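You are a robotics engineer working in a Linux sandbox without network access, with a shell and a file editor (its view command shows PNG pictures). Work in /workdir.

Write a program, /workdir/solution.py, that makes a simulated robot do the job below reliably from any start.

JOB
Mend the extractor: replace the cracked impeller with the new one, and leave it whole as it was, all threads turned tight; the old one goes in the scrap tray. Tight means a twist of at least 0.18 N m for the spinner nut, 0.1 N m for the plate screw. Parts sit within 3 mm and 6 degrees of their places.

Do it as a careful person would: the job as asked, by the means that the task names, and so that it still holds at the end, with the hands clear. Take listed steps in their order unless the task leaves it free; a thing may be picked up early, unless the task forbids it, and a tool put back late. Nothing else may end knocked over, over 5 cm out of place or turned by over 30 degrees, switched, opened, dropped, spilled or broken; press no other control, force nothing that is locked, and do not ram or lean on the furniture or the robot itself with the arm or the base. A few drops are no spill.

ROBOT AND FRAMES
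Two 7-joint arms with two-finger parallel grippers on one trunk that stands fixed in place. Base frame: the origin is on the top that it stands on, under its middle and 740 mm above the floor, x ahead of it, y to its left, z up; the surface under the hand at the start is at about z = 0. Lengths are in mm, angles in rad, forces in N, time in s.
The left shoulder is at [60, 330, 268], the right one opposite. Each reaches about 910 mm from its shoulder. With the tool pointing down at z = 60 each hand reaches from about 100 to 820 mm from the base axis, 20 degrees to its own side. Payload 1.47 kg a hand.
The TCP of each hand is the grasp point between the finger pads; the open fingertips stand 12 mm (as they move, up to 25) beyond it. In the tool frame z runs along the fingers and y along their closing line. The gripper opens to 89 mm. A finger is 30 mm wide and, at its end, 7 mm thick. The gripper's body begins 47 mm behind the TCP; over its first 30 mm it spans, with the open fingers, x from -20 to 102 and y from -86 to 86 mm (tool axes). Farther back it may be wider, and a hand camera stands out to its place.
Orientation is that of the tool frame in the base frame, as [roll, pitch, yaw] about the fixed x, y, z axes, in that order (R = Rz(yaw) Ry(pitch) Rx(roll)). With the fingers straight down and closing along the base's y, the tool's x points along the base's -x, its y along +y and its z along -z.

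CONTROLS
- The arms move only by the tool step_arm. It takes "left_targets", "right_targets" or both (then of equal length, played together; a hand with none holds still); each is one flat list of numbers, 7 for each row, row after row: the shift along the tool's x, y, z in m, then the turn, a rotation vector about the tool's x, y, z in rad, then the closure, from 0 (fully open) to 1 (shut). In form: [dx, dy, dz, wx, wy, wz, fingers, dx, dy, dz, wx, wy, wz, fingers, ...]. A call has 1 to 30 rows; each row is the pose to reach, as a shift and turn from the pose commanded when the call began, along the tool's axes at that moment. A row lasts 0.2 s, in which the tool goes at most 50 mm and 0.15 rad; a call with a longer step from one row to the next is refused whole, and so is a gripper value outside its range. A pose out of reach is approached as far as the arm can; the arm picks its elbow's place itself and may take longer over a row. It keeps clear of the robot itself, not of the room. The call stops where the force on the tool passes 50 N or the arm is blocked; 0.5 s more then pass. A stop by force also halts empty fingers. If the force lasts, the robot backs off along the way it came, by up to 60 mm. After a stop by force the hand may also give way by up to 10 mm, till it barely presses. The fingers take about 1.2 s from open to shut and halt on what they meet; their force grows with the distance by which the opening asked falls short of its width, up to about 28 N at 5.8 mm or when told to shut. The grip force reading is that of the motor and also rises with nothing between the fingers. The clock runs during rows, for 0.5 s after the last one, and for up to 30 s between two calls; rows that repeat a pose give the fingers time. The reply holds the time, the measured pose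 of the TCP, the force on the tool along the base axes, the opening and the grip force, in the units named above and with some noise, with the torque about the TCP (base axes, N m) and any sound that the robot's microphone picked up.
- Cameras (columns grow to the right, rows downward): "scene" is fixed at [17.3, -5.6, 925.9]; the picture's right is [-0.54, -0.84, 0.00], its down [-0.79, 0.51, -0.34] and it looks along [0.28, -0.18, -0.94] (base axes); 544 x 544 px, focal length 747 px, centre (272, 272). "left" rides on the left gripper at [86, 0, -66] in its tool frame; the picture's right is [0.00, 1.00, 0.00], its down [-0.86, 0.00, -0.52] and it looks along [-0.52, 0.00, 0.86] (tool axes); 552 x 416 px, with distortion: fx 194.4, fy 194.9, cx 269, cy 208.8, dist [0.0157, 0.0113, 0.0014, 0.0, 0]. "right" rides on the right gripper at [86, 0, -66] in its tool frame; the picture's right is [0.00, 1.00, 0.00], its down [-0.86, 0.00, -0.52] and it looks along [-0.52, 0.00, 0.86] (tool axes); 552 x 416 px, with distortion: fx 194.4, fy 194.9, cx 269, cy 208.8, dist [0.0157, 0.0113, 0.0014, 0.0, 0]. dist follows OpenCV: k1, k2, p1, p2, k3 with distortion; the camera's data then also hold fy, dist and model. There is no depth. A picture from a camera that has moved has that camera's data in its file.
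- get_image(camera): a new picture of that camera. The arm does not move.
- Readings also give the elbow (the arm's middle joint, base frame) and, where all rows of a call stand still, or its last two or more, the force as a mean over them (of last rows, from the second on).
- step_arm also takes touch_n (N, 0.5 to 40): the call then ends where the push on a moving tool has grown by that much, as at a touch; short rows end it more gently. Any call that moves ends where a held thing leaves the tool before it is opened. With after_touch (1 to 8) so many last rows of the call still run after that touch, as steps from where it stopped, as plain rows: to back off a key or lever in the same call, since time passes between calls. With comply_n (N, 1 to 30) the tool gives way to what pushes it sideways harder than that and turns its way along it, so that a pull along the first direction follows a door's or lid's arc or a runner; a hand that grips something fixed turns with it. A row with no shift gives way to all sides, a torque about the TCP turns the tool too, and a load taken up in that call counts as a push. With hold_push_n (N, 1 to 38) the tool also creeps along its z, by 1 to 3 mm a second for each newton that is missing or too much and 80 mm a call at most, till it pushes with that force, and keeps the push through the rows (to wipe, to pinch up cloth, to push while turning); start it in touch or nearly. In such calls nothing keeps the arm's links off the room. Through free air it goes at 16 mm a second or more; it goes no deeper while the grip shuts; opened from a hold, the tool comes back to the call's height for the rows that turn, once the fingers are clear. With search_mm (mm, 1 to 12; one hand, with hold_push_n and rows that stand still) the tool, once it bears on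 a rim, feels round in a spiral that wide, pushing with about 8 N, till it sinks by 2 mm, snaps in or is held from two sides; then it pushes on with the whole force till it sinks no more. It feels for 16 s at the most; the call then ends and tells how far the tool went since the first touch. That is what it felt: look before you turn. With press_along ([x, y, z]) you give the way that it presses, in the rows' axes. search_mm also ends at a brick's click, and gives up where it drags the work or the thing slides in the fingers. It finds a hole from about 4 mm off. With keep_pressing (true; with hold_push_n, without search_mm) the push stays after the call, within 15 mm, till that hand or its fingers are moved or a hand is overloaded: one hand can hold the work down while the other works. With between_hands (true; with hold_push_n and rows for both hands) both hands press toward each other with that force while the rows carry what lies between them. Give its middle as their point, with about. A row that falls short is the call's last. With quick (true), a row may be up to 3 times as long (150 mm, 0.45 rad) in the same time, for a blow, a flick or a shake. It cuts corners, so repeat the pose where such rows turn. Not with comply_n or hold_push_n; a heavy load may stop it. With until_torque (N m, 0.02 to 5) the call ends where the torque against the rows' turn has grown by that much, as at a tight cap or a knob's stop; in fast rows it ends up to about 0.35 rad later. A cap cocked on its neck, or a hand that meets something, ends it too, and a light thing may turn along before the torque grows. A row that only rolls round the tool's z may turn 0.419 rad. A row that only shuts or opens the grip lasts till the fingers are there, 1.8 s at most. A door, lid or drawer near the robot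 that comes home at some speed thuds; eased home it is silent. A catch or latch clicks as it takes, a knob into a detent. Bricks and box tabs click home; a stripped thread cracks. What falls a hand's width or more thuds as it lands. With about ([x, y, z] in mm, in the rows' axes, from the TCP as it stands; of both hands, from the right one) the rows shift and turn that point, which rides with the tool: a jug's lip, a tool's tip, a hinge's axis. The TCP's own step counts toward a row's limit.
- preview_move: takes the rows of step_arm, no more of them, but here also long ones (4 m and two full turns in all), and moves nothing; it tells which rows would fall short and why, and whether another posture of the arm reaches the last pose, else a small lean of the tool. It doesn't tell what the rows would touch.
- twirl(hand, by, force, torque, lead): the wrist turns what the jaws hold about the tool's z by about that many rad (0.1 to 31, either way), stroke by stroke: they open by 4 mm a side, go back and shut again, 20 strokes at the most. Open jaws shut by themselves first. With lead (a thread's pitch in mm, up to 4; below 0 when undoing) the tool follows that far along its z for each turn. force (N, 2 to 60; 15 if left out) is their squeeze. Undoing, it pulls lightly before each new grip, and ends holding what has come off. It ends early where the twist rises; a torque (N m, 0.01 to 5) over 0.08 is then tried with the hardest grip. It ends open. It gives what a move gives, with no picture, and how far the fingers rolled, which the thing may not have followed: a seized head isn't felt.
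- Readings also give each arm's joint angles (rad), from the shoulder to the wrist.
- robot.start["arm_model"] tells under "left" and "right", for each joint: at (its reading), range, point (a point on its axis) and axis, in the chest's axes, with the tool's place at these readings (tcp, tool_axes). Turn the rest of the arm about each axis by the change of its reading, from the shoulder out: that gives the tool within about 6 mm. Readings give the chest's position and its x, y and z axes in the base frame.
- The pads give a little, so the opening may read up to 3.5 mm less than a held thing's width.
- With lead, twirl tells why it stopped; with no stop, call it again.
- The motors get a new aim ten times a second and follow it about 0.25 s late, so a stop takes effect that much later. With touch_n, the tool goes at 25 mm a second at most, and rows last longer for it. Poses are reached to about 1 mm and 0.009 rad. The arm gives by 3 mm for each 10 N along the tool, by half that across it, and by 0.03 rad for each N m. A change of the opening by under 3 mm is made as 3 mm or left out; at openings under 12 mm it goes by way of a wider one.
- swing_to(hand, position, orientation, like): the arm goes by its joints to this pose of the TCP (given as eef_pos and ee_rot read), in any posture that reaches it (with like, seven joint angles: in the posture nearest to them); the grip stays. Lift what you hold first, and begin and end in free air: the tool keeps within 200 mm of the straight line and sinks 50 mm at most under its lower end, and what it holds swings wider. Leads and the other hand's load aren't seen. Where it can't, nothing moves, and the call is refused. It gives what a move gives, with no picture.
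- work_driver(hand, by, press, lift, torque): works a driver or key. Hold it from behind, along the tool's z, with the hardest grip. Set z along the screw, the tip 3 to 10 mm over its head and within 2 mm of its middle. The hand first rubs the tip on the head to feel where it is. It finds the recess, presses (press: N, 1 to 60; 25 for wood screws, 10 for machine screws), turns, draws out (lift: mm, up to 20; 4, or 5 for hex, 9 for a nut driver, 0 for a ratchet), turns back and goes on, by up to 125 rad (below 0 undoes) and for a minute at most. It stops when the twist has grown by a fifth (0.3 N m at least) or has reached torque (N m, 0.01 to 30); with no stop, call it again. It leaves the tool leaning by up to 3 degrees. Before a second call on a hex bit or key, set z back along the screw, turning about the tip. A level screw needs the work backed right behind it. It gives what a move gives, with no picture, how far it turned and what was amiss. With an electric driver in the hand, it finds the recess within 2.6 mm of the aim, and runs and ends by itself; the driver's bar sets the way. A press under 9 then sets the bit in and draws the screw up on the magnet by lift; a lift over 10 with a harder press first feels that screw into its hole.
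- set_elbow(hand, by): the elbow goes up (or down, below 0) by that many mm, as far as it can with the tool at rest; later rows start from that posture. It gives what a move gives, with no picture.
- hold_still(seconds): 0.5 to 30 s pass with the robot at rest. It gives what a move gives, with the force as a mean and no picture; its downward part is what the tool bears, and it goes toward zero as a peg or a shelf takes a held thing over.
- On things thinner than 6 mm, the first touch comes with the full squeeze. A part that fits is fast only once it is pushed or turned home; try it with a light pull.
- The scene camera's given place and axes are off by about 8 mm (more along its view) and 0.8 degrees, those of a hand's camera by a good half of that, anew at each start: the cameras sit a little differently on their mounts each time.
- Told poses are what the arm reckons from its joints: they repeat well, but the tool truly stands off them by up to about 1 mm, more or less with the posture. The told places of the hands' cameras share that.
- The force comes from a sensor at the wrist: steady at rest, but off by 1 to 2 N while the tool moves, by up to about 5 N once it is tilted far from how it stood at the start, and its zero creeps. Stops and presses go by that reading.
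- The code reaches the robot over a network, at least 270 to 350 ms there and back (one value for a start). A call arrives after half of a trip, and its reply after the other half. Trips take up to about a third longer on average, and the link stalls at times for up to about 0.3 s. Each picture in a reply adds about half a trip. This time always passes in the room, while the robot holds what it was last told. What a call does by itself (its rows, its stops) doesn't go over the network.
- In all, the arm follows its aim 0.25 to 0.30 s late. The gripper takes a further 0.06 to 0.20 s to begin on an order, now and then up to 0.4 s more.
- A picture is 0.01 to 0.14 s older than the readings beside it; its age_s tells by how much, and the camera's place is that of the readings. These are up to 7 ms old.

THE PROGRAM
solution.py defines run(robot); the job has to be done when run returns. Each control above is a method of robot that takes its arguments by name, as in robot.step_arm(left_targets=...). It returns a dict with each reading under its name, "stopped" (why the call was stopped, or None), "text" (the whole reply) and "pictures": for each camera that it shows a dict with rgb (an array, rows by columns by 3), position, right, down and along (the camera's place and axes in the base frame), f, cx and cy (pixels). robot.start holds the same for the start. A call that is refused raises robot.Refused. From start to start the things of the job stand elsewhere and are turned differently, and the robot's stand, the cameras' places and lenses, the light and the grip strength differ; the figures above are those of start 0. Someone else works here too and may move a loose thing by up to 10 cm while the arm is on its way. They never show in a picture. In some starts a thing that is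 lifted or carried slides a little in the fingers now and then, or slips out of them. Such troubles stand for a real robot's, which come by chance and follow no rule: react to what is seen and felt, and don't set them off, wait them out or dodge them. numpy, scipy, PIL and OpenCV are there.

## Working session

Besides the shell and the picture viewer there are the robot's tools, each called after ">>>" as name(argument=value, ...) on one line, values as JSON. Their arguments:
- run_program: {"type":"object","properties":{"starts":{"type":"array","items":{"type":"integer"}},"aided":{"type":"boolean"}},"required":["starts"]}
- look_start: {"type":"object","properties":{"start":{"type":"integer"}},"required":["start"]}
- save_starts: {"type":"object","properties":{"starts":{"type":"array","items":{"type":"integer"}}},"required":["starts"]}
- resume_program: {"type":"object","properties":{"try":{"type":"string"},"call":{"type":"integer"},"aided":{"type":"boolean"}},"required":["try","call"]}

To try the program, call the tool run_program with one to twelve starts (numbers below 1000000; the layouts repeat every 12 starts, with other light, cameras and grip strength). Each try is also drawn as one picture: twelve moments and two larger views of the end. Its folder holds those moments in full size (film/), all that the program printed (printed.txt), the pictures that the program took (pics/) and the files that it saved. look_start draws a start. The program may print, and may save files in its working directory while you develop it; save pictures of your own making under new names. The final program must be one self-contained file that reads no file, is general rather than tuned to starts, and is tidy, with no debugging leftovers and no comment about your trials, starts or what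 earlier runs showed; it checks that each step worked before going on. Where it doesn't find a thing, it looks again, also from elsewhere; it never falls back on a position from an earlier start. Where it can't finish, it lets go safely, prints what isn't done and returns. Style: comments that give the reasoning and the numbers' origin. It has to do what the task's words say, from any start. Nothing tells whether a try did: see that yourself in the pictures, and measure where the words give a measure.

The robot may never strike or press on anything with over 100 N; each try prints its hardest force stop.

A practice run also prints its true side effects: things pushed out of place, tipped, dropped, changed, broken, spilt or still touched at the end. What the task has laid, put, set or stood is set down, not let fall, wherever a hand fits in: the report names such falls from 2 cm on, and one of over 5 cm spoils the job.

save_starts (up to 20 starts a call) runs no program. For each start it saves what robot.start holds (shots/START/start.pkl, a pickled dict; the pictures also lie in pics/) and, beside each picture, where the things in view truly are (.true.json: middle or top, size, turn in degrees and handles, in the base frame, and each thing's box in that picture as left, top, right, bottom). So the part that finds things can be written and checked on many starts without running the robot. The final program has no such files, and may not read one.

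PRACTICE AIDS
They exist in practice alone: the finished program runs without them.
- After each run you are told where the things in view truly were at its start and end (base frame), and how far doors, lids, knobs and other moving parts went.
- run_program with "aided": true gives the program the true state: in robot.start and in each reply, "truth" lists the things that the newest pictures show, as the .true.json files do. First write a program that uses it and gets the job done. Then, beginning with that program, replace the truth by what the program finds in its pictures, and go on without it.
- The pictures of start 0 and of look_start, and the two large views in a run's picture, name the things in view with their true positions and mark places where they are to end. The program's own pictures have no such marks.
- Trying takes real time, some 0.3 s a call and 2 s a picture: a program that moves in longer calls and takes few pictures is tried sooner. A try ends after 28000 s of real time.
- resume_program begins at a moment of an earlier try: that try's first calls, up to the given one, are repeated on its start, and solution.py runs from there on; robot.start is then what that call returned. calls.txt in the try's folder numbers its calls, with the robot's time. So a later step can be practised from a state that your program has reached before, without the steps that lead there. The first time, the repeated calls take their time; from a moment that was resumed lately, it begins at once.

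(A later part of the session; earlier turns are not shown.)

```bash
cd /workdir; cat src/e_arm.py; cat dev/lg.sh; cat dev/wrap.py
```

```text
# ---------------------------------------------------------------------------------- the arms

class Arm:
    """One arm: turns absolute poses into the relative rows of step_arm and keeps the readings.

    aim is the pose last commanded; load is the part in the fingers, held its pose in the hand, and
    taken_at where it was gripped.
    """

    def __init__(self, robot, name):
        self.robot, self.name, self.reply = robot, name, robot.start
        model = robot.start["arm_model"][name]
        self.shoulder = np.add(robot.start["chest position"], model["point"][0])
        self.side = np.sign(self.shoulder[1])
        self.rest = pose((310, 330 * self.side), 470, -0.45 * self.side)  # the other wrist passes under it
        # Which way round the wrist is wound shows only in the last joint's reading.
        wound = self.azimuth(self.read("eef_pos")) - model["axis"][0][2] * self.read("joint angles")[6]
        self.aim = pose((0, 0), 0, wound)
        self.aim = self.pose
        self.opening = OPEN
        self.mount, self.idle = np.zeros(6), 0.0
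        self.load = self.held = self.taken_at = self.other = None

    def read(self, key):
        return np.array(self.reply[f"{self.name}_{key}"], float)

    @property
    def pose(self):
        axes = Rotation.from_euler("xyz", self.read("ee_rot")).as_matrix() @ FLIP
        return pose_of(self.read("eef_pos"), axes, self.aim[3])

    @property
    def width(self):
        return float(self.read("grip_width"))

    @property
    def push(self):
        """The force with which the tool bears down; below 0 it pulls."""
        return float(self.read("ft_force")[2])

    def azimuth(self, point):
        return np.arctan2(point[1] - self.shoulder[1], point[0] - self.shoulder[0])

    def radius(self, point):
        return np.hypot(point[0] - self.shoulder[0], point[1] - self.shoulder[1])

    def unwound(self, point, yaw):
        """Of the yaws a full turn apart, the one that twists the wrist least at that point."""
        return self.azimuth(point) + wrap(yaw - self.azimuth(point))

    def carrying(self, poses):
        """The tool poses that put the load at these poses."""
        grip = inverse(self.held)
        return np.reshape([compose(p, grip) for p in np.atleast_2d(poses)], np.shape(poses))

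    def load_pose(self):
        return compose(self.pose, self.held)

    @property
    def load_yaw(self):
        return compose(self.aim, self.held)[3]

    def rows(self, poses):
        start = frame(self.aim) @ FLIP
        shifts = (poses[:, :3] - self.aim[:3]) @ start / 1000
        turns = Rotation.from_matrix(start.T @ frame(poses) @ FLIP).as_rotvec()
        # A rotation vector flips at half a turn; the rows must run on through it.
        flipped = turns[:, 2] * (poses[:, 3] - self.aim[3]) > 1
        turns[flipped] *= 1 - 2 * np.pi / np.linalg.norm(turns[flipped], axis=1, keepdims=True)
        return {self.name + "_targets": np.c_[shifts, turns, np.full(len(poses), 1 - self.opening / OPEN)].ravel().tolist()}

    def reaches(self, way):
        """Whether the arm can go from its aim along these corners."""
        for count in (30, 12):
            poses = polyline([self.aim, *way], 40, 0.5)
            poses = poses[np.unique(np.linspace(0, len(poses) - 1, count).round().astype(int))]
            try:
                return "would fall short" not in self.robot.preview_move(**self.rows(poses))["text"]
            except self.robot.Refused:
                pass
        return False

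    def play(self, poses, **options):
        """Goes through the poses; tells whether a touch or twist that was asked for ended it."""
        poses = np.array(poses, ndmin=2)
        for batch in np.array_split(poses, np.ceil(len(poses) / 30)):
            path = [self.aim, *batch]
            if "hold_push_n" in options:
                options["press_along"] = (-frame(self.aim)[2] @ FLIP).tolist()
            self.reply = self.robot.step_arm(**self.rows(batch), **options)
            stopped, self.aim = self.reply["stopped"], batch[-1].copy()
            if stopped or "out of reach" in self.reply["text"]:
                # After a touch the commanded pose lies on the path; after other stops it is the measured one.
                path = polyline(path, 0.5)
                off = path - self.pose
                self.aim = path[np.argmin(np.linalg.norm(off[:, :3], axis=1) + 20 * np.abs(wrap(off[:, 3])))]
                if not stopped or "row's line" not in stopped:
                    self.aim = self.pose
                if not stopped or "asked" not in stopped:
                    raise Trouble(f"{self.name} hand: {stopped or 'a pose was out of reach'}")
                return True
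            if "hold_push_n" in options:  # the push stays, and the arm gives by 0.3 mm for each N
                poses[:, 2] += self.pose[2] - 0.3 * self.push - self.aim[2]
                self.aim = batch[-1].copy()
            elif np.linalg.norm(self.read("ft_force")) < 2:
                self.aim += 0.25 * (self.pose - self.aim)  # wears off what earlier stops left unknown
        return False

    def move(self, goal, step=30.0, **options):
        return self.play(line(self.aim, goal, step), **options)

    def rise(self, by, step=20.0, **options):
        return self.move(at_height(self.aim, self.aim[2] + by), step, **options)

    def wait(self, rows=3, **options):
        self.play([self.aim] * rows, **options)

    def align(self, goal):
        """Comes down to a pose in free air, and once more where the joints' play left the load off it."""
        point, aim = (0, 0, 0) if self.load is None else self.held[:3], goal
        for _ in range(3):
            self.play([*line(self.aim, at_height(aim, aim[2] + 3), 15), aim, aim])
            miss = place(goal, point) - place(self.pose, point)
            if np.hypot(*miss[:2]) < 0.5:
                break
            aim = self.aim + 0.8 * np.r_[miss, goal[3] - self.pose[3], 0, 0]

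    def grip(self, opening):
        if opening != self.opening:
            self.opening = opening
            self.play(self.aim)

    def roll(self, yaw, step, climb=0.0, rest=1, **options):
        """Turns the load to this yaw about the vertical through it, step rad a row at most, and rests for some rows.

        Nothing else changes on the way, or until_torque would take a side load for a twist.
        """
        start = compose(self.aim, self.held)
        axis = pose(start, start[2], 0)
        tool = compose(inverse(axis), self.aim)
        rows = [compose(turn, tool) for turn in line(axis, pose(axis, axis[2] + climb, yaw - start[3]), turn=step)]
        try:
            return self.play(rows + rows[-1:] * rest, **options)
        except self.robot.Refused:  # only a tool that rolls about its own z may take steps over 0.15 rad
            if step <= 0.14:
                raise
            return self.roll(yaw, 0.14, climb, rest, **options)

    def look(self):
        return View(self.robot.get_image(camera=self.name)["pictures"][self.name], self.pose, self.width, self.mount)

    @property
    def twist(self):
        """The torque on the tool about the vertical since the last tare."""
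        return self.read("moment")[2] - self.idle

    def tare(self):
        self.idle += self.twist
#!/bin/bash
# lg.sh run start from to [exclude]
awk -v a=$3 -v b=$4 '{ if (match($0,/^  #[0-9]+/)) c=substr($0,4,RLENGTH-3)+0; if (c>=a && c<=b) print }' /workdir/runs/0$1_start$2/log.txt | grep -vE "${5:-search}" | sed 's/: the force on the tool.*/ TOUCH/; s/: the torque grew.*/ TORQ/; s/ J-\?[0-9]*\/-\?[0-9]*\/-\?[0-9]*//; s/(right hand)//; s/(left hand)//; s/^ *//; s/  */ /g' | cut -c1-170


# ======================= development wrapper (not part of the final program) =======================
import pickle, time, traceback, sys
np.set_printoptions(precision=2, suppress=True, linewidth=220)
_print = print; LOG = open("log.txt", "w")
def print(*a, **k):
    _print(*a, file=LOG, flush=True)
    if str(a[0]).startswith(("While", "== FAIL", "== CRASH", "== DONE", "Not done")): _print(*a)
SHOTS = []; TRUTH = {}; STATE = {}
TN = {"screw": "plate screw", "housing": "fan housing", "grille": "fan grille", "plate": "inlet plate", "nut": "spinner nut", "old impeller": "cracked impeller",
      "new impeller": "new impeller", "tray": "scrap tray", "stand": "screwdriver stand", "driver": "cross screwdriver"}
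def fp(p): return "(%.1f %.1f %.1f y%.1f l%.1f,%.1f)" % (*p[:3], *np.degrees(p[3:6]))
_play, _look, _fit, _search, _reaches = Arm.play, Arm.look, fit, search, Arm.reaches
CALLS = [0]
class Counting:
    def __init__(s, r): s.r = r; s.start = r.start; s.Refused = r.Refused
    def __getattr__(s, n):
        f = getattr(s.r, n)
        def g(**k):
            out = f(**k); CALLS[0] += 1; STATE["last"] = out
            return out
        return g
def play(self, poses, **o):
    who = [f.name for f in traceback.extract_stack(limit=5)[:-1] if f.name not in ("move", "rise", "wait", "<lambda>", "roll")][-1]
    try:
        return _play(self, poses, **o)
    except self.robot.Refused as e: print("    refused", str(e)[:150]); raise
    finally:
        r = self.reply; heard = " ".join(x for x in r["text"].split("\n") if x.startswith("heard"))
        print("  #%d t%.0f %s %s n%d %s %s F%s Mz%.2f w%.1f J%d/%d/%d %s %s" % (CALLS[0], r["clock"], self.name[0], who, len(np.atleast_2d(poses)),
              ",".join("%s%g" % (k[0], v) for k, v in o.items() if k != "press_along"), fp(self.pose), np.round(self.read("ft_force"), 1), self.read("moment")[2], self.width, *np.degrees(self.read("joint angles")[1:4]),
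              (r["stopped"] or "")[11:75], heard), flush=True)
def look(self):
    v = _look(self); r = STATE["last"]; P = dict(r["pictures"][self.name])
    P.update(cam=self.name, pose=v.tool, w=self.width, truth=r.get("truth"), mount=self.mount.copy(), call=CALLS[0], step=STATE.get("step"),
             load=self.load and self.load.name, held=None if self.load is None else self.held.copy(), who=[f.name for f in traceback.extract_stack(limit=7)[:-1]])
    SHOTS.append(P); TRUTH.clear()
    for t in r.get("truth") or []:
        if "centre" in t: TRUTH.setdefault(t["name"], []).append(t)
    if "plate screw" in TRUTH and STATE.get("step", 0) > 1: print("      screws", [(t["centre"], t["foot_top_z"], t["tilt"]) for t in TRUTH["plate screw"]])
    return v
def fit(views, part, guess, *a, **k):
    t0 = time.process_time(); p, s = _fit(views, part, guess, *a, **k); e = ""
    for t in sorted(TRUTH.get(TN.get(part.name), []), key=lambda t: np.linalg.norm(p[:2] - t["centre"][:2]))[:1]:
        c = np.array(t["centre"][:2], float); y = np.radians(t["yaw"])
        if part.name == "housing": c -= 17 * heading(y + QUARTER)
        mid = place(p, (0, 0, part.height / 2))
        e = "err %s dyaw %.1f true z %s tilt %s" % (mid[:2] - c, np.degrees(wrap(p[3] - y, QUARTER)) if part.period else 0, t["foot_top_z"], t["tilt"])
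    print("    fit[%d] %s x%d %s share %.2f moved %.1f %s" % (len(SHOTS) - 1, part.name, len(views), fp(p), s, np.linalg.norm((p - guess)[:3]), e), flush=True)
    return p, s
def search(views, part, *a):
    p, s = _search(views, part, *a); print("    search %s %s %.2f" % (part.name, fp(p), s)); return p, s
def reaches(self, way):
    ok = _reaches(self, way)
    if not ok: print("    unreachable", self.name, len(way), fp(way[-1]), STATE["last"]["text"][:150].replace("\n", " | "))
    return ok
Arm.play, Arm.look, Arm.reaches = play, look, reaches
def snapshot(job):
    return dict(seat=job.nut.seat.copy(), parts={p.name: p.pose for p in job.room.parts}, arms={a.name: dict(mount=a.mount.copy(), aim=a.aim.copy(), opening=a.opening, load=a.load and a.load.name, held=a.held) for a in job.arms},
                room=(job.room.easel, job.room.table, job.room.walls), job={k: (v.copy() if isinstance(v, (list, np.ndarray)) else v) for k, v in vars(job).items() if k in KEEP})
KEEP = ("caught", "tight", "turns", "closed", "levels", "nut_on", "slid", "driver_turn")
def run(robot):
    robot = Counting(robot); job = Job(robot); snaps = {}; first = 0
    if RESUME:
        first = RESUME[1]; S = pickle.loads(RESUME[0])
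        for p in job.room.parts: p.pose = S["parts"][p.name]
        for a in job.arms:
            d = S["arms"][a.name]; a.mount[:] = d["mount"]; a.aim = d["aim"]; a.opening = d["opening"]; a.held = d["held"]
            a.load = next((p for p in job.room.parts if p.name == d["load"]), None)
        job.room.easel, job.room.table, job.room.walls = S["room"]; vars(job).update(S["job"]); job.nut.seat = S["seat"]
    try:
        for k, (name, step) in enumerate(job.steps()):
            if k < first: continue
            if k >= STOP: break
            STATE["step"] = k; snaps[k] = (CALLS[0], pickle.dumps(snapshot(job)))
            print("== STEP %d %s at call %d cpu %.0f" % (k, name, CALLS[0], time.process_time()), flush=True)
            if not job.attempt(name, step):
                print("== FAILED", name); break
            if k == 0: print("   easel", job.room.easel, "sides", job.room.walls, "fan", fp(job.housing.pose), "mounts", [a.mount * [1, 1, 1, 57.3, 57.3, 57.3] for a in job.arms])
        else: print("== DONE")
    except Exception: print("== CRASH"); print(traceback.format_exc()); _print(traceback.format_exc()[-500:])
    snaps["end"] = (CALLS[0], pickle.dumps(snapshot(job)))
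    pickle.dump(SHOTS, open("shots.pkl", "wb")); pickle.dump(snaps, open("snaps.pkl", "wb"))
```

```bash
cd /workdir; bash dev/lg.sh 49 170 91 260 "search|unreach" | grep -v "^screws" | cut -c1-150 | head -230
```

```text
#91 t168 l release n5 (298.3 359.2 109.4 y6.6 l-0.5,-1.0) F[ 0. 0.1 -0.8] Mz0.00 w62.0 
== STEP 2 undoing the plate screws at call 91 cpu 23
#93 t172 l travel n12 (310.7 330.9 470.3 y-25.6 l0.2,0.1) F[ 0.1 -0.1 -0.5] Mz0.00 w62.0 
#95 t176 r travel n17 (111.7 -422.7 253.5 y-89.7 l-0.0,-17.1) F[0.1 1.2 1. ] Mz0.00 w54.8 
fit[19] stand x1 (86.0 -456.4 0.0 y-89.4 l0.0,0.0) share 0.81 moved 1.8 err [-0.99 0.65] dyaw -0.4 true z [0.0, 85.0] tilt 0
fit[19] stand x1 (86.0 -456.4 0.0 y-89.4 l0.0,0.0) share 0.81 moved 1.3 err [-0.99 0.65] dyaw -0.4 true z [0.0, 85.0] tilt 0
#97 t178 r align n3 (112.7 -423.8 253.6 y-89.7 l-0.0,-17.1) F[0.2 0.9 0.9] Mz0.01 w54.8 
#98 t180 r align n3 (113.2 -422.8 253.2 y-89.2 l0.1,-17.1) F[0. 0.8 1. ] Mz0.00 w54.8 
#99 t184 r fetch n14 t5 (112.8 -422.9 187.3 y-89.2 l0.1,-17.1) F[0. 1. 0.9] Mz0.00 w54.8 
#100 t185 r grip n1 (112.8 -423.0 187.4 y-89.2 l0.1,-17.1) F[0.1 1. 1.1] Mz0.01 w31.5 
#101 t188 r lift n10 t7 (113.1 -422.6 211.1 y-89.2 l0.1,-17.1) F[0.1 0.8 0.1] Mz0.01 w31.5 
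#102 t190 r lift n6 (112.8 -423.2 276.3 y-89.2 l0.1,-17.1) F[ 0.1 1. -0.1] Mz0.00 w31.5 
fit[20] driver x1 (113.1 -421.6 99.2 y-89.2 l-0.1,0.1) share 0.80 moved 2.5 err [-0.09 5.63] dyaw -0.2 true z [100.0, 306.0] tilt 87
fit[20] driver x1 (113.1 -421.9 98.9 y-89.2 l-0.1,0.4) share 0.80 moved 2.4 err [-0.07 5.78] dyaw -0.2 true z [100.0, 306.0] tilt 87
fit[20] driver x1 (113.1 -424.9 103.2 y-89.2 l-0.1,0.1) share 0.80 moved 7.2 err [-0.07 2.26] dyaw -0.2 true z [100.0, 306.0] tilt 87
fit[20] driver x1 (113.1 -426.8 102.2 y-89.2 l-0.1,1.4) share 0.80 moved 9.0 err [-0.06 2.71] dyaw -0.2 true z [100.0, 306.0] tilt 87
fit[20] driver x1 (113.1 -421.7 99.2 y-89.2 l-0.1,0.1) share 0.75 moved 7.6 err [-0.08 5.51] dyaw -0.2 true z [100.0, 306.0] tilt 87
fit[20] driver x1 (113.1 -421.0 99.8 y-89.2 l-0.1,-0.5) share 0.80 moved 8.4 err [-0.06 5.15] dyaw -0.2 true z [100.0, 306.0] tilt 87
#105 t196 r travel n20 (189.0 -159.3 254.8 y-82.0 l2.4,-16.2) F[-0.3 0.8 0.2] Mz-0.01 w31.5 
fit[21] housing x1 (174.7 -98.2 0.0 y283.2 l0.0,0.0) share 1.00 moved 1.4 err [-1.75 0.65] dyaw 0.2 true z [0.0, 62.0] tilt 0
fit[21] housing x1 (174.7 -98.2 0.0 y283.2 l0.0,0.0) share 1.00 moved 1.4 err [-1.75 0.65] dyaw 0.2 true z [0.0, 62.0] tilt 0
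fit[22] driver x1 (189.0 -159.7 78.3 y-81.9 l0.1,0.2) share 0.80 moved 0.5 err [-0.89 5.69] dyaw 2.1 true z [79.0, 285.0] tilt 86
fit[22] driver x1 (189.4 -161.4 77.1 y-81.9 l-0.2,1.6) share 0.90 moved 2.5 err [-0.91 6.45] dyaw 2.1 true z [79.0, 285.0] tilt 86
fit[22] driver x1 (188.9 -159.1 78.2 y-81.9 l0.1,0.2) share 0.90 moved 5.9 err [-0.97 6.26] dyaw 2.1 true z [79.0, 285.0] tilt 86
fit[22] driver x1 (189.9 -162.3 76.6 y-81.9 l-0.3,2.4) share 0.90 moved 9.6 err [-0.63 6.9 ] dyaw 2.1 true z [79.0, 285.0] tilt 86
fit[22] driver x1 (189.0 -159.7 78.4 y-81.9 l0.1,0.2) share 0.80 moved 5.5 err [-0.88 5.61] dyaw 2.1 true z [79.0, 285.0] tilt 86
fit[22] driver x1 (189.2 -160.4 77.9 y-81.9 l-0.0,0.7) share 0.80 moved 4.8 err [-0.85 5.9 ] dyaw 2.1 true z [79.0, 285.0] tilt 86
#108 t199 r gauge_driver n1 (206.0 -153.9 246.2 y-82.4 l2.2,-16.6) F[-0.2 1.3 -0.1] Mz0.01 w31.5 
#109 t201 r lower n6 t3 (205.8 -154.1 231.0 y-82.4 l2.4,-16.5) F[-0.4 1.1 1.5] Mz0.00 w31.5 row 6 TOUCH
#110 t202 r gauge_driver n4 h5 (205.9 -153.9 231.0 y-82.4 l2.4,-16.5) F[-1. 0.5 5.6] Mz-0.01 w31.5 
#112 t204 r gauge_driver n3 (206.1 -154.3 245.1 y-82.4 l2.3,-16.5) F[ 0.1 0.9 -0.1] Mz0.00 w31.5 
fit[23] driver x1 (206.1 -155.2 56.0 y-82.2 l0.2,0.5) share 0.80 moved 2.4 err [0.47 4.73] dyaw 4.8 true z [55.0, 261.0] tilt 86
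fit[23] screw x1 (189.1 -157.8 57.0 y0.0 l0.0,0.0) share 1.00 moved 0.4 err [-0.94 0.2 ] dyaw 0.0 true z [42.0, 60.0] tilt 0
#113 t206 r align n4 (187.8 -158.1 244.2 y-82.3 l2.2,-17.0) F[0.1 1.2 0. ] Mz0.00 w31.5 
#114 t208 r lower n5 t3 (188.0 -157.7 232.7 y-82.2 l2.0,-17.0) F[0.2 1.1 1.3] Mz0.04 w31.5 row 5 TOUCH
#115 t209 r enter_recess n2 h7 (187.9 -158.0 232.6 y-82.2 l2.0,-17.0) F[-0.1 1. 7.2] Mz0.07 w31.5 
refused row 1 steps farther than a row can; nothing moved
#115 t209 r turn_screw n13 h7,u0.5 (187.9 -158.0 232.6 y-82.2 l2.0,-17.0) F[-0.1 1. 7.2] Mz0.07 w31.5 
#117 t218 r turn_screw n35 h7,u0.5 (189.1 -156.4 233.1 y187.8 l-17.4,-1.9) F[ 1.4 -2.8 5.7] Mz0.02 w31.5 
#118 t220 r leave_recess n4 (188.4 -157.0 237.4 y187.7 l-16.9,-2.3) F[ 0.3 -0.9 -1.1] Mz0.02 w31.5 
refused row 1 steps farther than a row can; nothing moved
#118 t220 r turn_screw n13 (188.4 -157.0 237.4 y187.7 l-16.9,-2.3) F[ 0.3 -0.9 -1.1] Mz0.02 w31.5 
#120 t229 r turn_screw n35 (187.8 -158.1 237.2 y-82.1 l2.3,-16.8) F[ 0.2 1.1 -0.1] Mz0.02 w31.5 
#121 t230 r lower n3 t3 (188.3 -157.9 232.9 y-82.0 l2.2,-16.9) F[0.5 1.2 1.4] Mz-0.01 w31.5 row 3 TOUCH
#122 t232 r enter_recess n2 h7 (188.5 -157.7 232.9 y-82.0 l2.3,-16.8) F[0.1 1. 5.3] Mz0.00 w31.5 
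refused row 1 steps farther than a row can; nothing moved
#122 t232 r turn_screw n13 h7,u0.5 (188.5 -157.7 232.9 y-82.0 l2.3,-16.8) F[0.1 1. 5.3] Mz0.00 w31.5 
#124 t241 r turn_screw n35 h7,u0.5 (188.9 -156.6 233.8 y187.5 l-17.3,-1.8) F[ 1.1 -2.2 5.9] Mz0.01 w31.5 
#125 t242 r leave_recess n4 (188.5 -156.5 237.7 y187.5 l-17.0,-2.0) F[ 0.5 -0.9 -0.6] Mz0.02 w31.5 
refused row 1 steps farther than a row can; nothing moved
#125 t242 r turn_screw n13 (188.5 -156.5 237.7 y187.5 l-17.0,-2.0) F[ 0.5 -0.9 -0.6] Mz0.02 w31.5 
#127 t251 r turn_screw n35 (188.3 -158.8 237.9 y-82.1 l2.3,-17.0) F[0.1 1.4 0.1] Mz0.01 w31.5 
#128 t253 r lower n3 t3 (188.3 -158.2 233.5 y-82.0 l2.1,-17.0) F[0.4 1.4 1.1] Mz0.01 w31.5 row 3 TOUCH
#129 t254 r enter_recess n2 h7 (188.5 -158.1 233.5 y-82.0 l2.2,-16.9) F[-0.2 0.6 5.3] Mz0.00 w31.5 
refused row 1 steps farther than a row can; nothing moved
#129 t254 r turn_screw n13 h7,u0.5 (188.5 -158.1 233.5 y-82.0 l2.2,-16.9) F[-0.2 0.6 5.3] Mz0.00 w31.5 
#131 t263 r turn_screw n35 h7,u0.5 (188.9 -156.5 234.4 y187.8 l-17.2,-2.0) F[ 1.5 -2.2 5.8] Mz0.00 w31.5 
#132 t265 r leave_recess n4 (189.0 -156.5 239.0 y187.7 l-16.8,-2.2) F[ 0.4 -0.7 -0.5] Mz0.02 w31.5 
refused row 1 steps farther than a row can; nothing moved
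#132 t265 r turn_screw n13 (189.0 -156.5 239.0 y187.7 l-16.8,-2.2) F[ 0.4 -0.7 -0.5] Mz0.02 w31.5 
#134 t274 r turn_screw n35 (188.2 -157.8 239.2 y-82.2 l2.4,-17.0) F[-0.2 1.1 0. ] Mz0.00 w31.5 
#135 t275 r lower n3 t3 (188.2 -157.8 234.3 y-82.1 l2.5,-17.0) F[-0.3 1.1 1.5] Mz-0.01 w31.5 row 3 TOUCH
#136 t276 r enter_recess n2 h7 (188.4 -157.7 234.3 y-82.1 l2.6,-16.9) F[-0.6 0.8 5.5] Mz-0.01 w31.5 
refused row 1 steps farther than a row can; nothing moved
#136 t276 r turn_screw n13 h7,u0.15 (188.4 -157.7 234.3 y-82.1 l2.6,-16.9) F[-0.6 0.8 5.5] Mz-0.01 w31.5 
#138 t286 r turn_screw n35 h7,u0.15 (188.4 -156.6 231.8 y187.8 l-17.0,-2.0) F[ 0.7 -1.9 6.2] Mz0.02 w31.5 
#139 t288 r leave_recess n6 (188.3 -156.9 239.2 y187.7 l-17.2,-2.4) F[ 0.2 -0.8 -0.7] Mz0.03 w31.5 
#140 t290 r turn_screw n7 (188.3 -157.2 252.8 y187.7 l-17.2,-2.4) F[ 0.2 -0.7 -0.3] Mz0.01 w31.5 
#143 t300 r travel n40 (187.8 -158.3 252.3 y-81.9 l2.5,-16.9) F[-0.1 1.1 0.1] Mz0.00 w31.5 
fit[24] housing x1 (174.6 -97.7 0.0 y283.1 l0.0,0.0) share 1.00 moved 0.4 err [-1.81 1.09] dyaw 0.1 true z [0.0, 62.0] tilt 0
fit[24] housing x1 (174.6 -97.7 0.0 y283.1 l0.0,0.0) share 1.00 moved 0.4 err [-1.8 1.09] dyaw 0.1 true z [0.0, 62.0] tilt 0
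fit[25] driver x1 (187.4 -150.5 77.6 y-81.5 l0.1,0.1) share 0.90 moved 7.9 err [-0.4 7.68] dyaw -14.5 true z [82.0, 286.0] tilt 90
fit[25] driver x1 (187.1 -148.6 78.6 y-81.5 l0.3,-1.2) share 0.90 moved 9.9 err [-0.37 7.19] dyaw -14.5 true z [82.0, 286.0] tilt 90
fit[25] driver x1 (187.4 -150.5 77.5 y-81.5 l0.1,0.1) share 0.90 moved 2.7 err [-0.39 7.72] dyaw -14.5 true z [82.0, 286.0] tilt 90
fit[25] driver x1 (187.2 -149.3 78.2 y-81.5 l0.2,-0.7) share 0.90 moved 3.5 err [-0.39 7.43] dyaw -14.5 true z [82.0, 286.0] tilt 90
fit[25] driver x1 (189.0 -164.0 75.5 y-81.7 l0.1,0.1) share 0.00 moved 0.0 err [ 1.25 -5.82] dyaw -14.7 true z [82.0, 286.0] tilt 90
fit[25] driver x1 (189.0 -164.0 75.5 y-81.7 l0.1,0.1) share 0.00 moved 0.0 err [ 1.25 -5.82] dyaw -14.7 true z [82.0, 286.0] tilt 90
#146 t303 r gauge_driver n1 (206.1 -161.4 243.9 y-82.4 l2.4,-17.0) F[-0.3 1.4 0. ] Mz-0.01 w31.5 
#147 t305 r lower n6 t3 (206.1 -161.2 226.2 y-82.4 l2.4,-17.0) F[0. 1.1 1.6] Mz0.01 w31.5 row 6 TOUCH
#148 t306 r gauge_driver n4 h5 (206.3 -161.2 226.2 y-82.4 l2.4,-17.0) F[-0.3 0.9 3.8] Mz0.01 w31.5 
#150 t308 r gauge_driver n3 (206.5 -160.9 240.8 y-82.4 l2.4,-17.0) F[0. 1. 0.] Mz0.01 w31.5 
fit[26] driver x1 (204.6 -150.3 56.0 y-81.9 l0.7,-3.4) share 0.81 moved 3.2 err [-0.16 4.54] dyaw -33.9 true z [56.0, 260.0] tilt 90
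fit[26] screw x1 (188.6 -157.5 59.4 y0.0 l0.0,0.0) share 1.00 moved 0.2 err [-1.37 0.54] dyaw 0.0 true z [45.0, 63.0] tilt 0
#151 t310 r align n4 (188.3 -158.2 238.9 y-82.3 l1.5,-13.8) F[-0.2 0.9 0. ] Mz-0.01 w31.5 
#152 t311 r align n3 (187.9 -159.4 239.6 y-82.3 l1.5,-13.8) F[0. 0.9 0.2] Mz0.00 w31.5 
#153 t313 r align n3 (188.4 -158.1 239.4 y-81.9 l1.7,-13.8) F[-0.2 1. 0.3] Mz-0.01 w31.5 
#154 t314 r lower n4 t3 (188.1 -158.0 231.6 y-81.9 l1.7,-13.8) F[-0.3 1.2 -0.1] Mz-0.01 w31.5 row 4 TOUCH
#155 t316 r enter_recess n2 h7 (188.3 -158.0 230.0 y-81.8 l1.7,-13.6) F[-0.7 0.4 5.5] Mz-0.01 w31.5 
#156 t320 r turn_screw n13 h7,u0.15 (187.8 -156.0 230.9 y187.8 l-14.2,-1.2) F[ 1.4 -1.9 7.3] Mz0.00 w31.5 
#157 t322 r leave_recess n5 (187.8 -156.9 235.5 y187.7 l-13.6,-1.4) F[ 0.3 -0.5 -0.7] Mz0.00 w31.5 
#158 t325 r turn_screw n13 (188.1 -157.9 234.6 y-81.9 l1.7,-13.5) F[ 0. 0.9 -0.2] Mz0.00 w31.5 
#159 t326 r lower n2 t3 (188.0 -157.9 227.2 y-82.0 l1.7,-13.6) F[0. 1. 0.] Mz0.01 w31.5 
#160 t328 r enter_recess n2 h7 (188.3 -157.5 226.2 y-82.0 l1.8,-13.5) F[-1.3 0.4 7.8] Mz-0.02 w31.5 
#161 t332 r turn_screw n13 h7,u0.15 (188.3 -156.7 227.4 y187.7 l-14.0,-1.6) F[ 1. -1.9 7. ] Mz0.00 w31.5 
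#162 t334 r leave_recess n6 (188.2 -157.5 235.3 y187.8 l-13.5,-1.7) F[ 0.5 -0.6 -0.7] Mz0.01 w31.5 
#163 t336 r turn_screw n7 (187.8 -157.0 247.1 y187.8 l-13.5,-1.7) F[ 0.6 -0.6 -0.6] Mz0.01 w31.5 
#166 t346 r travel n39 (188.4 -157.8 247.8 y-82.2 l1.8,-13.7) F[0.2 1.1 0. ] Mz0.00 w31.5 
fit[27] housing x1 (174.6 -97.9 0.0 y283.1 l0.0,0.0) share 1.00 moved 0.2 err [-1.83 0.92] dyaw 0.1 true z [0.0, 62.0] tilt 0
fit[27] housing x1 (174.6 -97.9 0.0 y283.1 l0.0,0.0) share 1.00 moved 0.2 err [-1.83 0.92] dyaw 0.1 true z [0.0, 62.0] tilt 0
fit[28] driver x1 (189.0 -155.2 79.8 y-81.7 l0.1,-0.2) share 0.85 moved 3.0 err [0.09 6.57] dyaw -2.7 true z [81.0, 287.0] tilt 87
fit[28] driver x1 (189.6 -158.0 78.4 y-81.7 l-0.3,1.9) share 0.90 moved 2.1 err [0.11 7.34] dyaw -2.7 true z [81.0, 287.0] tilt 87
fit[28] driver x1 (188.9 -154.6 79.7 y-81.7 l0.1,-0.2) share 0.90 moved 4.0 err [0.03 7.15] dyaw -2.7 true z [81.0, 287.0] tilt 87
fit[28] driver x1 (189.8 -158.9 78.0 y-81.7 l-0.4,2.5) share 0.90 moved 8.3 err [0.11 7.56] dyaw -2.7 true z [81.0, 287.0] tilt 87
fit[28] driver x1 (189.3 -162.4 75.8 y-81.8 l0.1,-0.2) share 0.00 moved 0.0 err [ 0.45 -0.72] dyaw -2.8 true z [81.0, 287.0] tilt 87
fit[28] driver x1 (189.3 -162.4 75.8 y-81.8 l0.1,-0.2) share 0.00 moved 0.0 err [ 0.45 -0.72] dyaw -2.8 true z [81.0, 287.0] tilt 87
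#169 t348 r gauge_driver n1 (205.0 -157.0 237.1 y-82.2 l1.8,-13.6) F[-0.2 0.9 0.1] Mz-0.01 w31.5 
#170 t350 r lower n6 t3 (205.4 -156.0 221.8 y-82.2 l1.6,-13.6) F[0. 0.9 1.3] Mz0.00 w31.5 row 6 TOUCH
#171 t352 r gauge_driver n4 h5 (205.6 -155.9 221.8 y-82.2 l1.8,-13.6) F[-0.3 0.6 3.6] Mz0.00 w31.5 
#173 t354 r gauge_driver n3 (205.5 -156.3 236.7 y-82.2 l1.8,-13.6) F[ 0. 0.9 -0.3] Mz-0.01 w31.5 
fit[29] driver x1 (206.1 -154.6 56.0 y-81.7 l0.1,-0.2) share 0.86 moved 1.6 err [0.32 5.12] dyaw -1.7 true z [56.0, 261.0] tilt 87
fit[29] screw x1 (188.9 -157.5 60.4 y0.0 l0.0,0.0) share 1.00 moved 0.4 err [-1.11 0.52] dyaw 0.0 true z [46.0, 64.0] tilt 0
#174 t355 r align n4 (188.2 -158.3 234.7 y-82.2 l1.8,-13.3) F[0.2 1. 0.2] Mz0.02 w31.5 
#175 t357 r lower n4 t3 (188.3 -158.2 227.1 y-82.2 l1.7,-13.4) F[0.3 1. 1.4] Mz0.01 w31.5 row 4 TOUCH
#176 t358 r enter_recess n2 h7 (188.5 -157.9 227.1 y-82.2 l1.8,-13.3) F[-0.3 0.6 5.3] Mz-0.01 w31.5 
#177 t362 r turn_screw n13 h7,u0.15 (188.3 -156.4 228.0 y187.5 l-13.6,-1.4) F[ 0.6 -1.6 5.8] Mz0.00 w31.5 
#178 t364 r leave_recess n4 (188.5 -157.1 232.1 y187.6 l-13.6,-1.5) F[ 0.4 -0.7 -0.5] Mz0.01 w31.5 
#179 t367 r turn_screw n13 (188.4 -157.9 231.5 y-82.3 l1.6,-13.4) F[0. 1. 0.1] Mz0.00 w31.5 
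#180 t369 r lower n2 t3 (188.2 -158.2 228.0 y-82.2 l1.6,-13.3) F[0. 0.4 1.2] Mz-0.01 w31.5 row 2 TOUCH
#181 t370 r enter_recess n2 h7 (188.4 -158.0 228.0 y-82.1 l1.7,-13.2) F[-0.8 0.1 7.3] Mz-0.02 w31.5 
#182 t374 r turn_screw n13 h7,u0.15 (188.2 -156.1 228.7 y187.6 l-13.5,-1.2) F[-0.1 -2.6 6. ] Mz0.00 w31.5 
#183 t375 r leave_recess n4 (188.3 -156.7 233.6 y187.6 l-13.6,-1.7) F[ 0.4 -0.4 -0.8] Mz0.00 w31.5 
#184 t379 r turn_screw n13 (188.6 -158.6 233.3 y-82.1 l1.7,-13.5) F[-0.3 0.8 -0.1] Mz-0.02 w31.5 
#185 t380 r lower n3 t3 (188.3 -158.5 226.0 y-82.3 l1.5,-13.2) F[0.3 0.1 0.3] Mz-0.01 w31.5 row 3 TOUCH
#186 t382 r enter_recess n2 h7 (188.5 -158.3 226.0 y-82.1 l1.6,-13.2) F[-0.5 -0.6 6.8] Mz-0.01 w31.5 
#187 t386 r turn_screw n13 h7,u0.15 (188.6 -156.4 225.3 y187.8 l-13.4,-1.5) F[ 0.8 -2.1 6.9] Mz0.00 w31.5 
#188 t388 r leave_recess n6 (187.8 -156.2 233.8 y187.7 l-13.2,-1.8) F[ 0.1 -0.6 -0.7] Mz0.00 w31.5 
#189 t390 r turn_screw n5 (187.7 -156.3 242.7 y187.7 l-13.6,-1.6) F[ 0.6 -0.5 -0.7] Mz0.00 w31.5 
#192 t400 r travel n39 (188.2 -158.5 243.5 y-82.3 l1.7,-13.4) F[ 0.2 0.8 -0.2] Mz0.01 w31.5 
fit[30] housing x1 (174.5 -97.8 0.0 y283.1 l0.0,0.0) share 1.00 moved 0.2 err [-0.96 1.02] dyaw 0.1 true z [0.0, 62.0] tilt 0
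fit[30] housing x1 (174.5 -97.8 0.0 y283.1 l0.0,0.0) share 1.00 moved 0.2 err [-0.96 1.02] dyaw 0.1 true z [0.0, 62.0] tilt 0
fit[31] driver x1 (188.6 -155.2 78.9 y-81.7 l0.1,0.1) share 0.89 moved 2.9 err [-0.3 6.86] dyaw 1.3 true z [81.0, 287.0] tilt 87
fit[31] driver x1 (188.9 -157.3 78.2 y-81.6 l-0.1,1.3) share 0.89 moved 0.7 err [-0.29 7.09] dyaw 1.4 true z [81.0, 287.0] tilt 87
fit[31] driver x1 (188.6 -155.1 78.9 y-81.7 l0.1,0.1) share 0.89 moved 3.1 err [-0.32 6.96] dyaw 1.3 true z [81.0, 287.0] tilt 87
fit[31] driver x1 (189.1 -158.3 77.8 y-81.6 l-0.2,2.0) share 0.89 moved 6.5 err [-0.3 7.23] dyaw 1.4 true z [81.0, 287.0] tilt 87
fit[31] driver x1 (189.6 -163.6 76.3 y-81.8 l0.1,0.1) share 0.00 moved 0.0 err [ 0.73 -1.51] dyaw 1.2 true z [81.0, 287.0] tilt 87
fit[31] driver x1 (189.6 -163.6 76.3 y-81.8 l0.1,0.1) share 0.00 moved 0.0 err [ 0.73 -1.51] dyaw 1.2 true z [81.0, 287.0] tilt 87
#195 t402 r gauge_driver n1 (205.5 -156.1 234.2 y-82.2 l1.7,-13.4) F[-0.3 1. -0.2] Mz-0.01 w31.5 
#196 t404 r lower n6 t3 (205.5 -156.2 218.0 y-82.3 l1.7,-13.4) F[-0.2 0.8 1.4] Mz0.01 w31.5 row 6 TOUCH
#197 t406 r gauge_driver n4 h5 (205.7 -156.0 218.0 y-82.2 l1.7,-13.3) F[-0.5 0.4 5.7] Mz0.01 w31.5 
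#199 t408 r gauge_driver n3 (206.1 -157.0 232.4 y-82.2 l1.7,-13.4) F[ 0.2 1. -0.3] Mz0.01 w31.5 
fit[32] driver x1 (205.5 -154.1 56.0 y-81.5 l0.2,-0.5) share 0.86 moved 1.4 err [-0.15 5. ] dyaw 3.5 true z [56.0, 261.0] tilt 87
fit[32] screw x1 (188.3 -157.7 62.8 y0.0 l0.0,0.0) share 1.00 moved 0.3 err [-0.67 0.31] dyaw 0.0 true z [48.0, 66.0] tilt 0
#200 t409 r align n4 (187.9 -157.6 231.1 y-82.3 l1.4,-12.7) F[0. 1. 0.] Mz0.00 w31.5 
#201 t411 r lower n3 t3 (187.9 -157.9 225.5 y-82.3 l1.5,-12.7) F[ 0.3 1.4 -0.4] Mz0.00 w31.5 row 3 TOUCH
#202 t412 r enter_recess n2 h7 (188.1 -157.6 225.0 y-82.2 l1.5,-12.6) F[-0.7 0.4 7. ] Mz0.01 w31.5 
#203 t417 r turn_screw n13 h7,u0.15 (188.6 -156.2 225.4 y187.6 l-13.1,-1.4) F[ 0.7 -2.3 7. ] Mz0.02 w31.5 
#204 t419 r leave_recess n5 (188.0 -157.2 228.9 y187.5 l-12.7,-1.5) F[ 0.3 -0.6 -0.6] Mz-0.01 w31.5 
#205 t422 r turn_screw n13 (188.1 -158.3 229.3 y-82.5 l1.8,-12.8) F[ 0.1 0.9 -0.2] Mz0.00 w31.5 
#206 t424 r lower n3 t3 (188.4 -157.9 224.9 y-82.3 l1.8,-12.8) F[0.1 1. 1.3] Mz0.01 w31.5 row 3 TOUCH
#207 t425 r enter_recess n2 h7 (188.3 -158.0 224.9 y-82.2 l1.8,-12.8) F[-0.2 0.6 7. ] Mz0.00 w31.5 
#208 t430 r turn_screw n13 h7,u0.15 (188.0 -157.2 225.2 y187.6 l-13.2,-1.6) F[ 0.8 -1.5 5.8] Mz0.01 w31.5 
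#209 t431 r leave_recess n4 (187.0 -157.2 229.5 y187.5 l-13.0,-1.8) F[ 0.4 -0.5 -0.6] Mz0.00 w31.5 
#210 t433 r turn_screw n5 (188.3 -157.1 239.0 y187.5 l-12.7,-1.3) F[ 0.2 -0.6 -0.5] Mz0.00 w31.5 
#213 t443 r travel n38 (160.5 -39.3 239.1 y-64.6 l5.2,-11.8) F[ 0.2 1.2 -0.1] Mz0.03 w31.5 
fit[33] housing x1 (174.4 -98.0 0.0 y283.1 l0.0,0.0) share 1.00 moved 0.2 err [-1.02 -0.17] dyaw 0.1 true z [0.0, 62.0] tilt 0
fit[33] housing x1 (174.4 -98.0 0.0 y283.1 l0.0,0.0) share 1.00 moved 0.2 err [-1.02 -0.17] dyaw 0.1 true z [0.0, 62.0] tilt 0
fit[34] driver x1 (160.6 -36.7 75.0 y-63.8 l-0.1,-0.1) share 0.89 moved 2.8 err [-2.58 6.14] dyaw -0.8 true z [77.0, 282.0] tilt 87
fit[34] driver x1 (161.1 -37.5 74.6 y-63.8 l-0.4,0.4) share 0.89 moved 2.7 err [-2.6 6.3] dyaw -0.8 true z [77.0, 282.0] tilt 87
fit[34] driver x1 (161.4 -39.4 77.9 y-63.9 l-0.1,-0.1) share 0.78 moved 6.8 err [-1.84 3.48] dyaw -0.9 true z [77.0, 282.0] tilt 87
fit[34] driver x1 (162.0 -40.4 77.3 y-63.9 l-0.5,0.7) share 0.78 moved 8.0 err [-1.9 3.82] dyaw -0.9 true z [77.0, 282.0] tilt 87
fit[34] driver x1 (160.7 -36.8 75.0 y-63.8 l-0.1,-0.1) share 0.89 moved 7.6 err [-2.55 6.08] dyaw -0.8 true z [77.0, 282.0] tilt 87
fit[34] driver x1 (160.6 -36.5 75.2 y-63.8 l-0.1,-0.3) share 0.89 moved 7.9 err [-2.5 5.99] dyaw -0.8 true z [77.0, 282.0] tilt 87
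#216 t445 r gauge_driver n1 (142.5 -44.3 233.5 y-65.1 l5.3,-11.6) F[-0.2 1.1 0.5] Mz0.00 w31.5 
#217 t447 r lower n6 t3 (143.0 -43.7 218.0 y-65.1 l5.3,-11.4) F[0.1 0.8 1.2] Mz0.02 w31.5 row 6 TOUCH
#218 t449 r gauge_driver n4 h5 (142.8 -43.9 218.0 y-65.0 l5.3,-11.6) F[0.3 0.7 5.2] Mz0.02 w31.5 
#220 t451 r gauge_driver n3 (143.0 -43.9 232.8 y-65.1 l5.4,-11.5) F[0.1 1.1 0. ] Mz0.01 w31.5 
fit[35] driver x1 (142.7 -43.5 56.0 y-64.2 l0.1,-0.0) share 0.86 moved 1.7 err [-2.04 4.37] dyaw 2.8 true z [56.0, 261.0] tilt 87
fit[35] screw x1 (161.0 -38.6 56.9 y0.0 l0.0,0.0) share 1.00 moved 0.5 err [-0.99 0.41] dyaw 0.0 true z [42.0, 60.0] tilt 0
#221 t452 r align n4 (160.9 -39.3 230.6 y-65.1 l5.4,-11.5) F[ 0.1 0.9 -0.2] Mz0.01 w31.5 
#222 t454 r align n3 (161.2 -38.8 230.9 y-64.6 l5.4,-11.5) F[ 0.1 1. -0.1] Mz0.02 w31.5 
#223 t456 r lower n4 t3 (161.3 -38.5 219.8 y-64.6 l5.4,-11.4) F[-0.1 0.9 1.6] Mz0.02 w31.5 row 4 TOUCH
#224 t457 r enter_recess n2 h7 (161.4 -38.3 219.8 y-64.6 l5.5,-11.3) F[-0.4 0.4 5.3] Mz0.01 w31.5 
#225 t461 r turn_screw n13 h7,u0.5 (161.0 -38.3 219.5 y205.1 l-11.6,-4.9) F[ 0.1 -2.2 7. ] Mz-0.01 w31.5 
#226 t463 r leave_recess n5 (160.1 -38.3 224.8 y205.2 l-11.6,-5.1) F[ 0.5 -0.3 -0.5] Mz0.00 w31.5 
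#227 t466 r turn_screw n13 (160.3 -39.0 224.4 y-64.7 l5.1,-11.5) F[0. 1. 0.] Mz0.01 w31.2 
#228 t468 r lower n3 t3 (160.5 -38.9 218.4 y-64.6 l5.1,-11.5) F[0.1 1.2 1.2] Mz0.01 w31.2 row 3 TOUCH
#229 t469 r enter_recess n2 h7 (160.7 -38.7 218.4 y-64.5 l5.2,-11.5) F[-0.3 0.3 4.9] Mz0.01 w31.2 
#230 t473 r turn_screw n13 h7,u0.5 (160.5 -38.6 214.1 y205.7 l-11.5,-4.4) F[-0.4 -2.6 5.9] Mz-0.02 w31.2 
#231 t475 r leave_recess n7 (160.6 -38.0 225.3 y205.2 l-11.4,-5.1) F[ 0.3 -0.2 -0.3] Mz-0.01 w31.2 
#232 t477 r turn_screw n8 (160.8 -38.2 239.5 y205.2 l-11.4,-5.1) F[ 0.5 -0.1 -0.4] Mz0.00 w31.2 
#235 t487 r travel n39 (160.5 -38.6 239.6 y-64.9 l5.1,-11.3) F[ 0.2 1.3 -0.1] Mz0.02 w31.2 
fit[36] housing x1 (175.1 -97.9 0.0 y279.9 l0.0,0.0) share 0.35 moved 0.7 err [-8.16 -0.94] dyaw -0.1 true z [0.0, 62.0] tilt 0
fit[36] housing x1 (181.9 -96.7 0.0 y279.9 l0.0,0.0) share 1.00 moved 1.2 err [-1.37 0.21] dyaw -0.1 true z [0.0, 62.0] tilt 0
fit[37] driver x1 (159.8 -34.7 78.0 y-64.1 l-0.1,0.2) share 0.89 moved 4.5 err [-2.43 6.68] dyaw 1.9 true z [81.0, 286.0] tilt 89
fit[37] driver x1 (160.0 -35.0 77.9 y-64.1 l-0.3,0.4) share 0.89 moved 4.2 err [-2.42 6.73] dyaw 1.9 true z [81.0, 286.0] tilt 89
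fit[37] driver x1 (159.8 -34.7 78.0 y-64.1 l-0.1,0.2) share 0.89 moved 1.7 err [-2.45 6.71] dyaw 1.9 true z [81.0, 286.0] tilt 89
fit[37] driver x1 (160.5 -35.8 77.5 y-64.1 l-0.5,0.9) share 0.89 moved 3.1 err [-2.47 6.88] dyaw 1.9 true z [81.0, 286.0] tilt 89
fit[37] driver x1 (163.6 -44.3 76.3 y-64.2 l-0.1,0.2) share 0.00 moved 0.0 err [ 1.4 -2.91] dyaw 1.8 true z [81.0, 286.0] tilt 89
fit[37] driver x1 (163.6 -44.3 76.3 y-64.2 l-0.1,0.2) share 0.00 moved 0.0 err [ 1.4 -2.91] dyaw 1.8 true z [81.0, 286.0] tilt 89
#238 t489 r gauge_driver n1 (154.7 -44.4 231.0 y-64.8 l5.1,-11.3) F[0.4 1.2 0. ] Mz0.03 w31.2 
#239 t491 r lower n6 t3 (154.3 -44.3 214.1 y-64.8 l5.1,-11.3) F[0.2 1.4 1.1] Mz0.02 w31.2 row 6 TOUCH
#240 t493 r gauge_driver n4 h5 (154.5 -44.1 214.1 y-64.8 l5.2,-11.3) F[0. 0.7 3.5] Mz0.02 w31.2 
#242 t495 r gauge_driver n3 (154.8 -44.1 228.5 y-64.8 l5.1,-11.3) F[ 0.1 1.2 -0.2] Mz0.02 w31.2 
fit[38] driver x1 (152.5 -39.1 56.0 y-63.9 l1.0,-1.6) share 0.91 moved 1.4 err [-1.71 5.09] dyaw 6.1 true z [56.0, 261.0] tilt 88
fit[38] screw x1 (171.4 -36.8 57.4 y0.0 l0.0,0.0) share 1.00 moved 0.3 err [-0.58 0.24] dyaw 0.0 true z [42.0, 60.0] tilt 0
#243 t497 r align n4 (170.5 -37.3 226.8 y-64.7 l4.0,-9.9) F[ 0.1 0.9 -0.2] Mz0.01 w31.2 
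#244 t498 r align n3 (170.2 -37.8 227.1 y-64.7 l4.0,-9.9) F[ 0.3 1.3 -0.1] Mz0.03 w31.2 
#245 t500 r lower n4 t3 (170.2 -37.9 216.6 y-64.8 l3.9,-9.9) F[0.3 0.8 1.2] Mz0.01 w31.2 row 4 TOUCH
#246 t501 r enter_recess n2 h7 (170.3 -37.0 216.6 y-64.8 l4.0,-9.7) F[-0.3 -0.2 7. ] Mz0.01 w31.2 
#247 t505 r turn_screw n13 h7,u0.5 (170.9 -35.4 216.0 y204.8 l-10.4,-4.1) F[ 1.2 -1.2 6.1] Mz-0.01 w31.2 
#248 t506 r leave_recess n4 (170.5 -35.9 220.0 y204.9 l-9.6,-4.0) F[ 0.5 -0.2 -0.7] Mz0.00 w31.2 
#249 t510 r turn_screw n13 (170.6 -38.1 220.0 y-64.8 l4.2,-9.6) F[-0.2 0.7 -0.1] Mz0.01 w31.2 
#250 t511 r lower n2 t3 (170.8 -37.9 213.3 y-64.7 l4.2,-9.6) F[0.3 0.7 2.1] Mz0.02 w31.2 
#251 t512 r enter_recess n2 h7 (171.1 -37.7 213.3 y-64.7 l4.3,-9.6) F[-0.2 -0.2 7.1] Mz0.03 w31.2 
#252 t516 r turn_screw n13 h7,u0.5 (171.0 -38.3 213.5 y205.1 l-10.0,-3.3) F[ 1.5 -4.4 5.1] Mz-0.04 w31.2 
#253 t518 r leave_recess n6 (170.9 -35.6 221.4 y205.0 l-9.7,-4.5) F[ 0.6 -0.1 -0.5] Mz0.00 w31.2 
#254 t521 r turn_screw n8 (171.0 -36.2 236.0 y205.0 l-9.7,-4.5) F[ 0.4 -0.2 -0.4] Mz0.00 w31.2 
#257 t531 r travel n39 (170.6 -36.9 236.1 y-66.8 l4.2,-9.5) F[0.4 1.2 0.2] Mz0.01 w31.2 
fit[39] housing x1 (183.4 -89.7 0.0 y278.8 l0.0,0.0) share 1.00 moved 7.2 err [-1.78 0.92] dyaw -0.2 true z [0.0, 62.0] tilt 0
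fit[39] housing x1 (183.4 -89.7 0.0 y278.8 l0.0,0.0) share 1.00 moved 1.6 err [-1.78 0.92] dyaw -0.2 true z [0.0, 62.0] tilt 0
fit[40] driver x1 (168.1 -30.3 74.6 y-65.8 l0.3,0.3) share 0.89 moved 8.0 err [-2.35 7.3 ] dyaw 14.2 true z [79.0, 283.0] tilt 89
fit[40] driver x1 (167.4 -28.6 75.5 y-65.8 l0.8,-0.8) share 0.89 moved 9.3 err [-2.2 6.9] dyaw 14.2 true z [79.0, 283.0] tilt 89
fit[40] driver x1 (168.9 -33.3 77.9 y-65.8 l0.3,0.3) share 0.82 moved 2.1 err [-1.53 4.25] dyaw 14.2 true z [79.0, 283.0] tilt 89
fit[40] driver x1 (168.5 -32.4 78.5 y-65.9 l0.6,-0.3) share 0.82 moved 0.9 err [-1.44 3.94] dyaw 14.1 true z [79.0, 283.0] tilt 89
fit[40] driver x1 (172.8 -42.5 76.8 y-65.9 l0.3,0.3) share 0.00 moved 0.0 err [ 2.4 -4.99] dyaw 14.1 true z [79.0, 283.0] tilt 89
fit[40] driver x1 (172.8 -42.5 76.8 y-65.9 l0.3,0.3) share 0.00 moved 0.0 err [ 2.4 -4.99] dyaw 14.1 true z [79.0, 283.0] tilt 89
#260 t533 r gauge_driver n1 (157.9 -39.2 232.0 y-66.7 l3.9,-9.9) F[ 0.5 1.2 -0.3] Mz0.02 w31.2 
```

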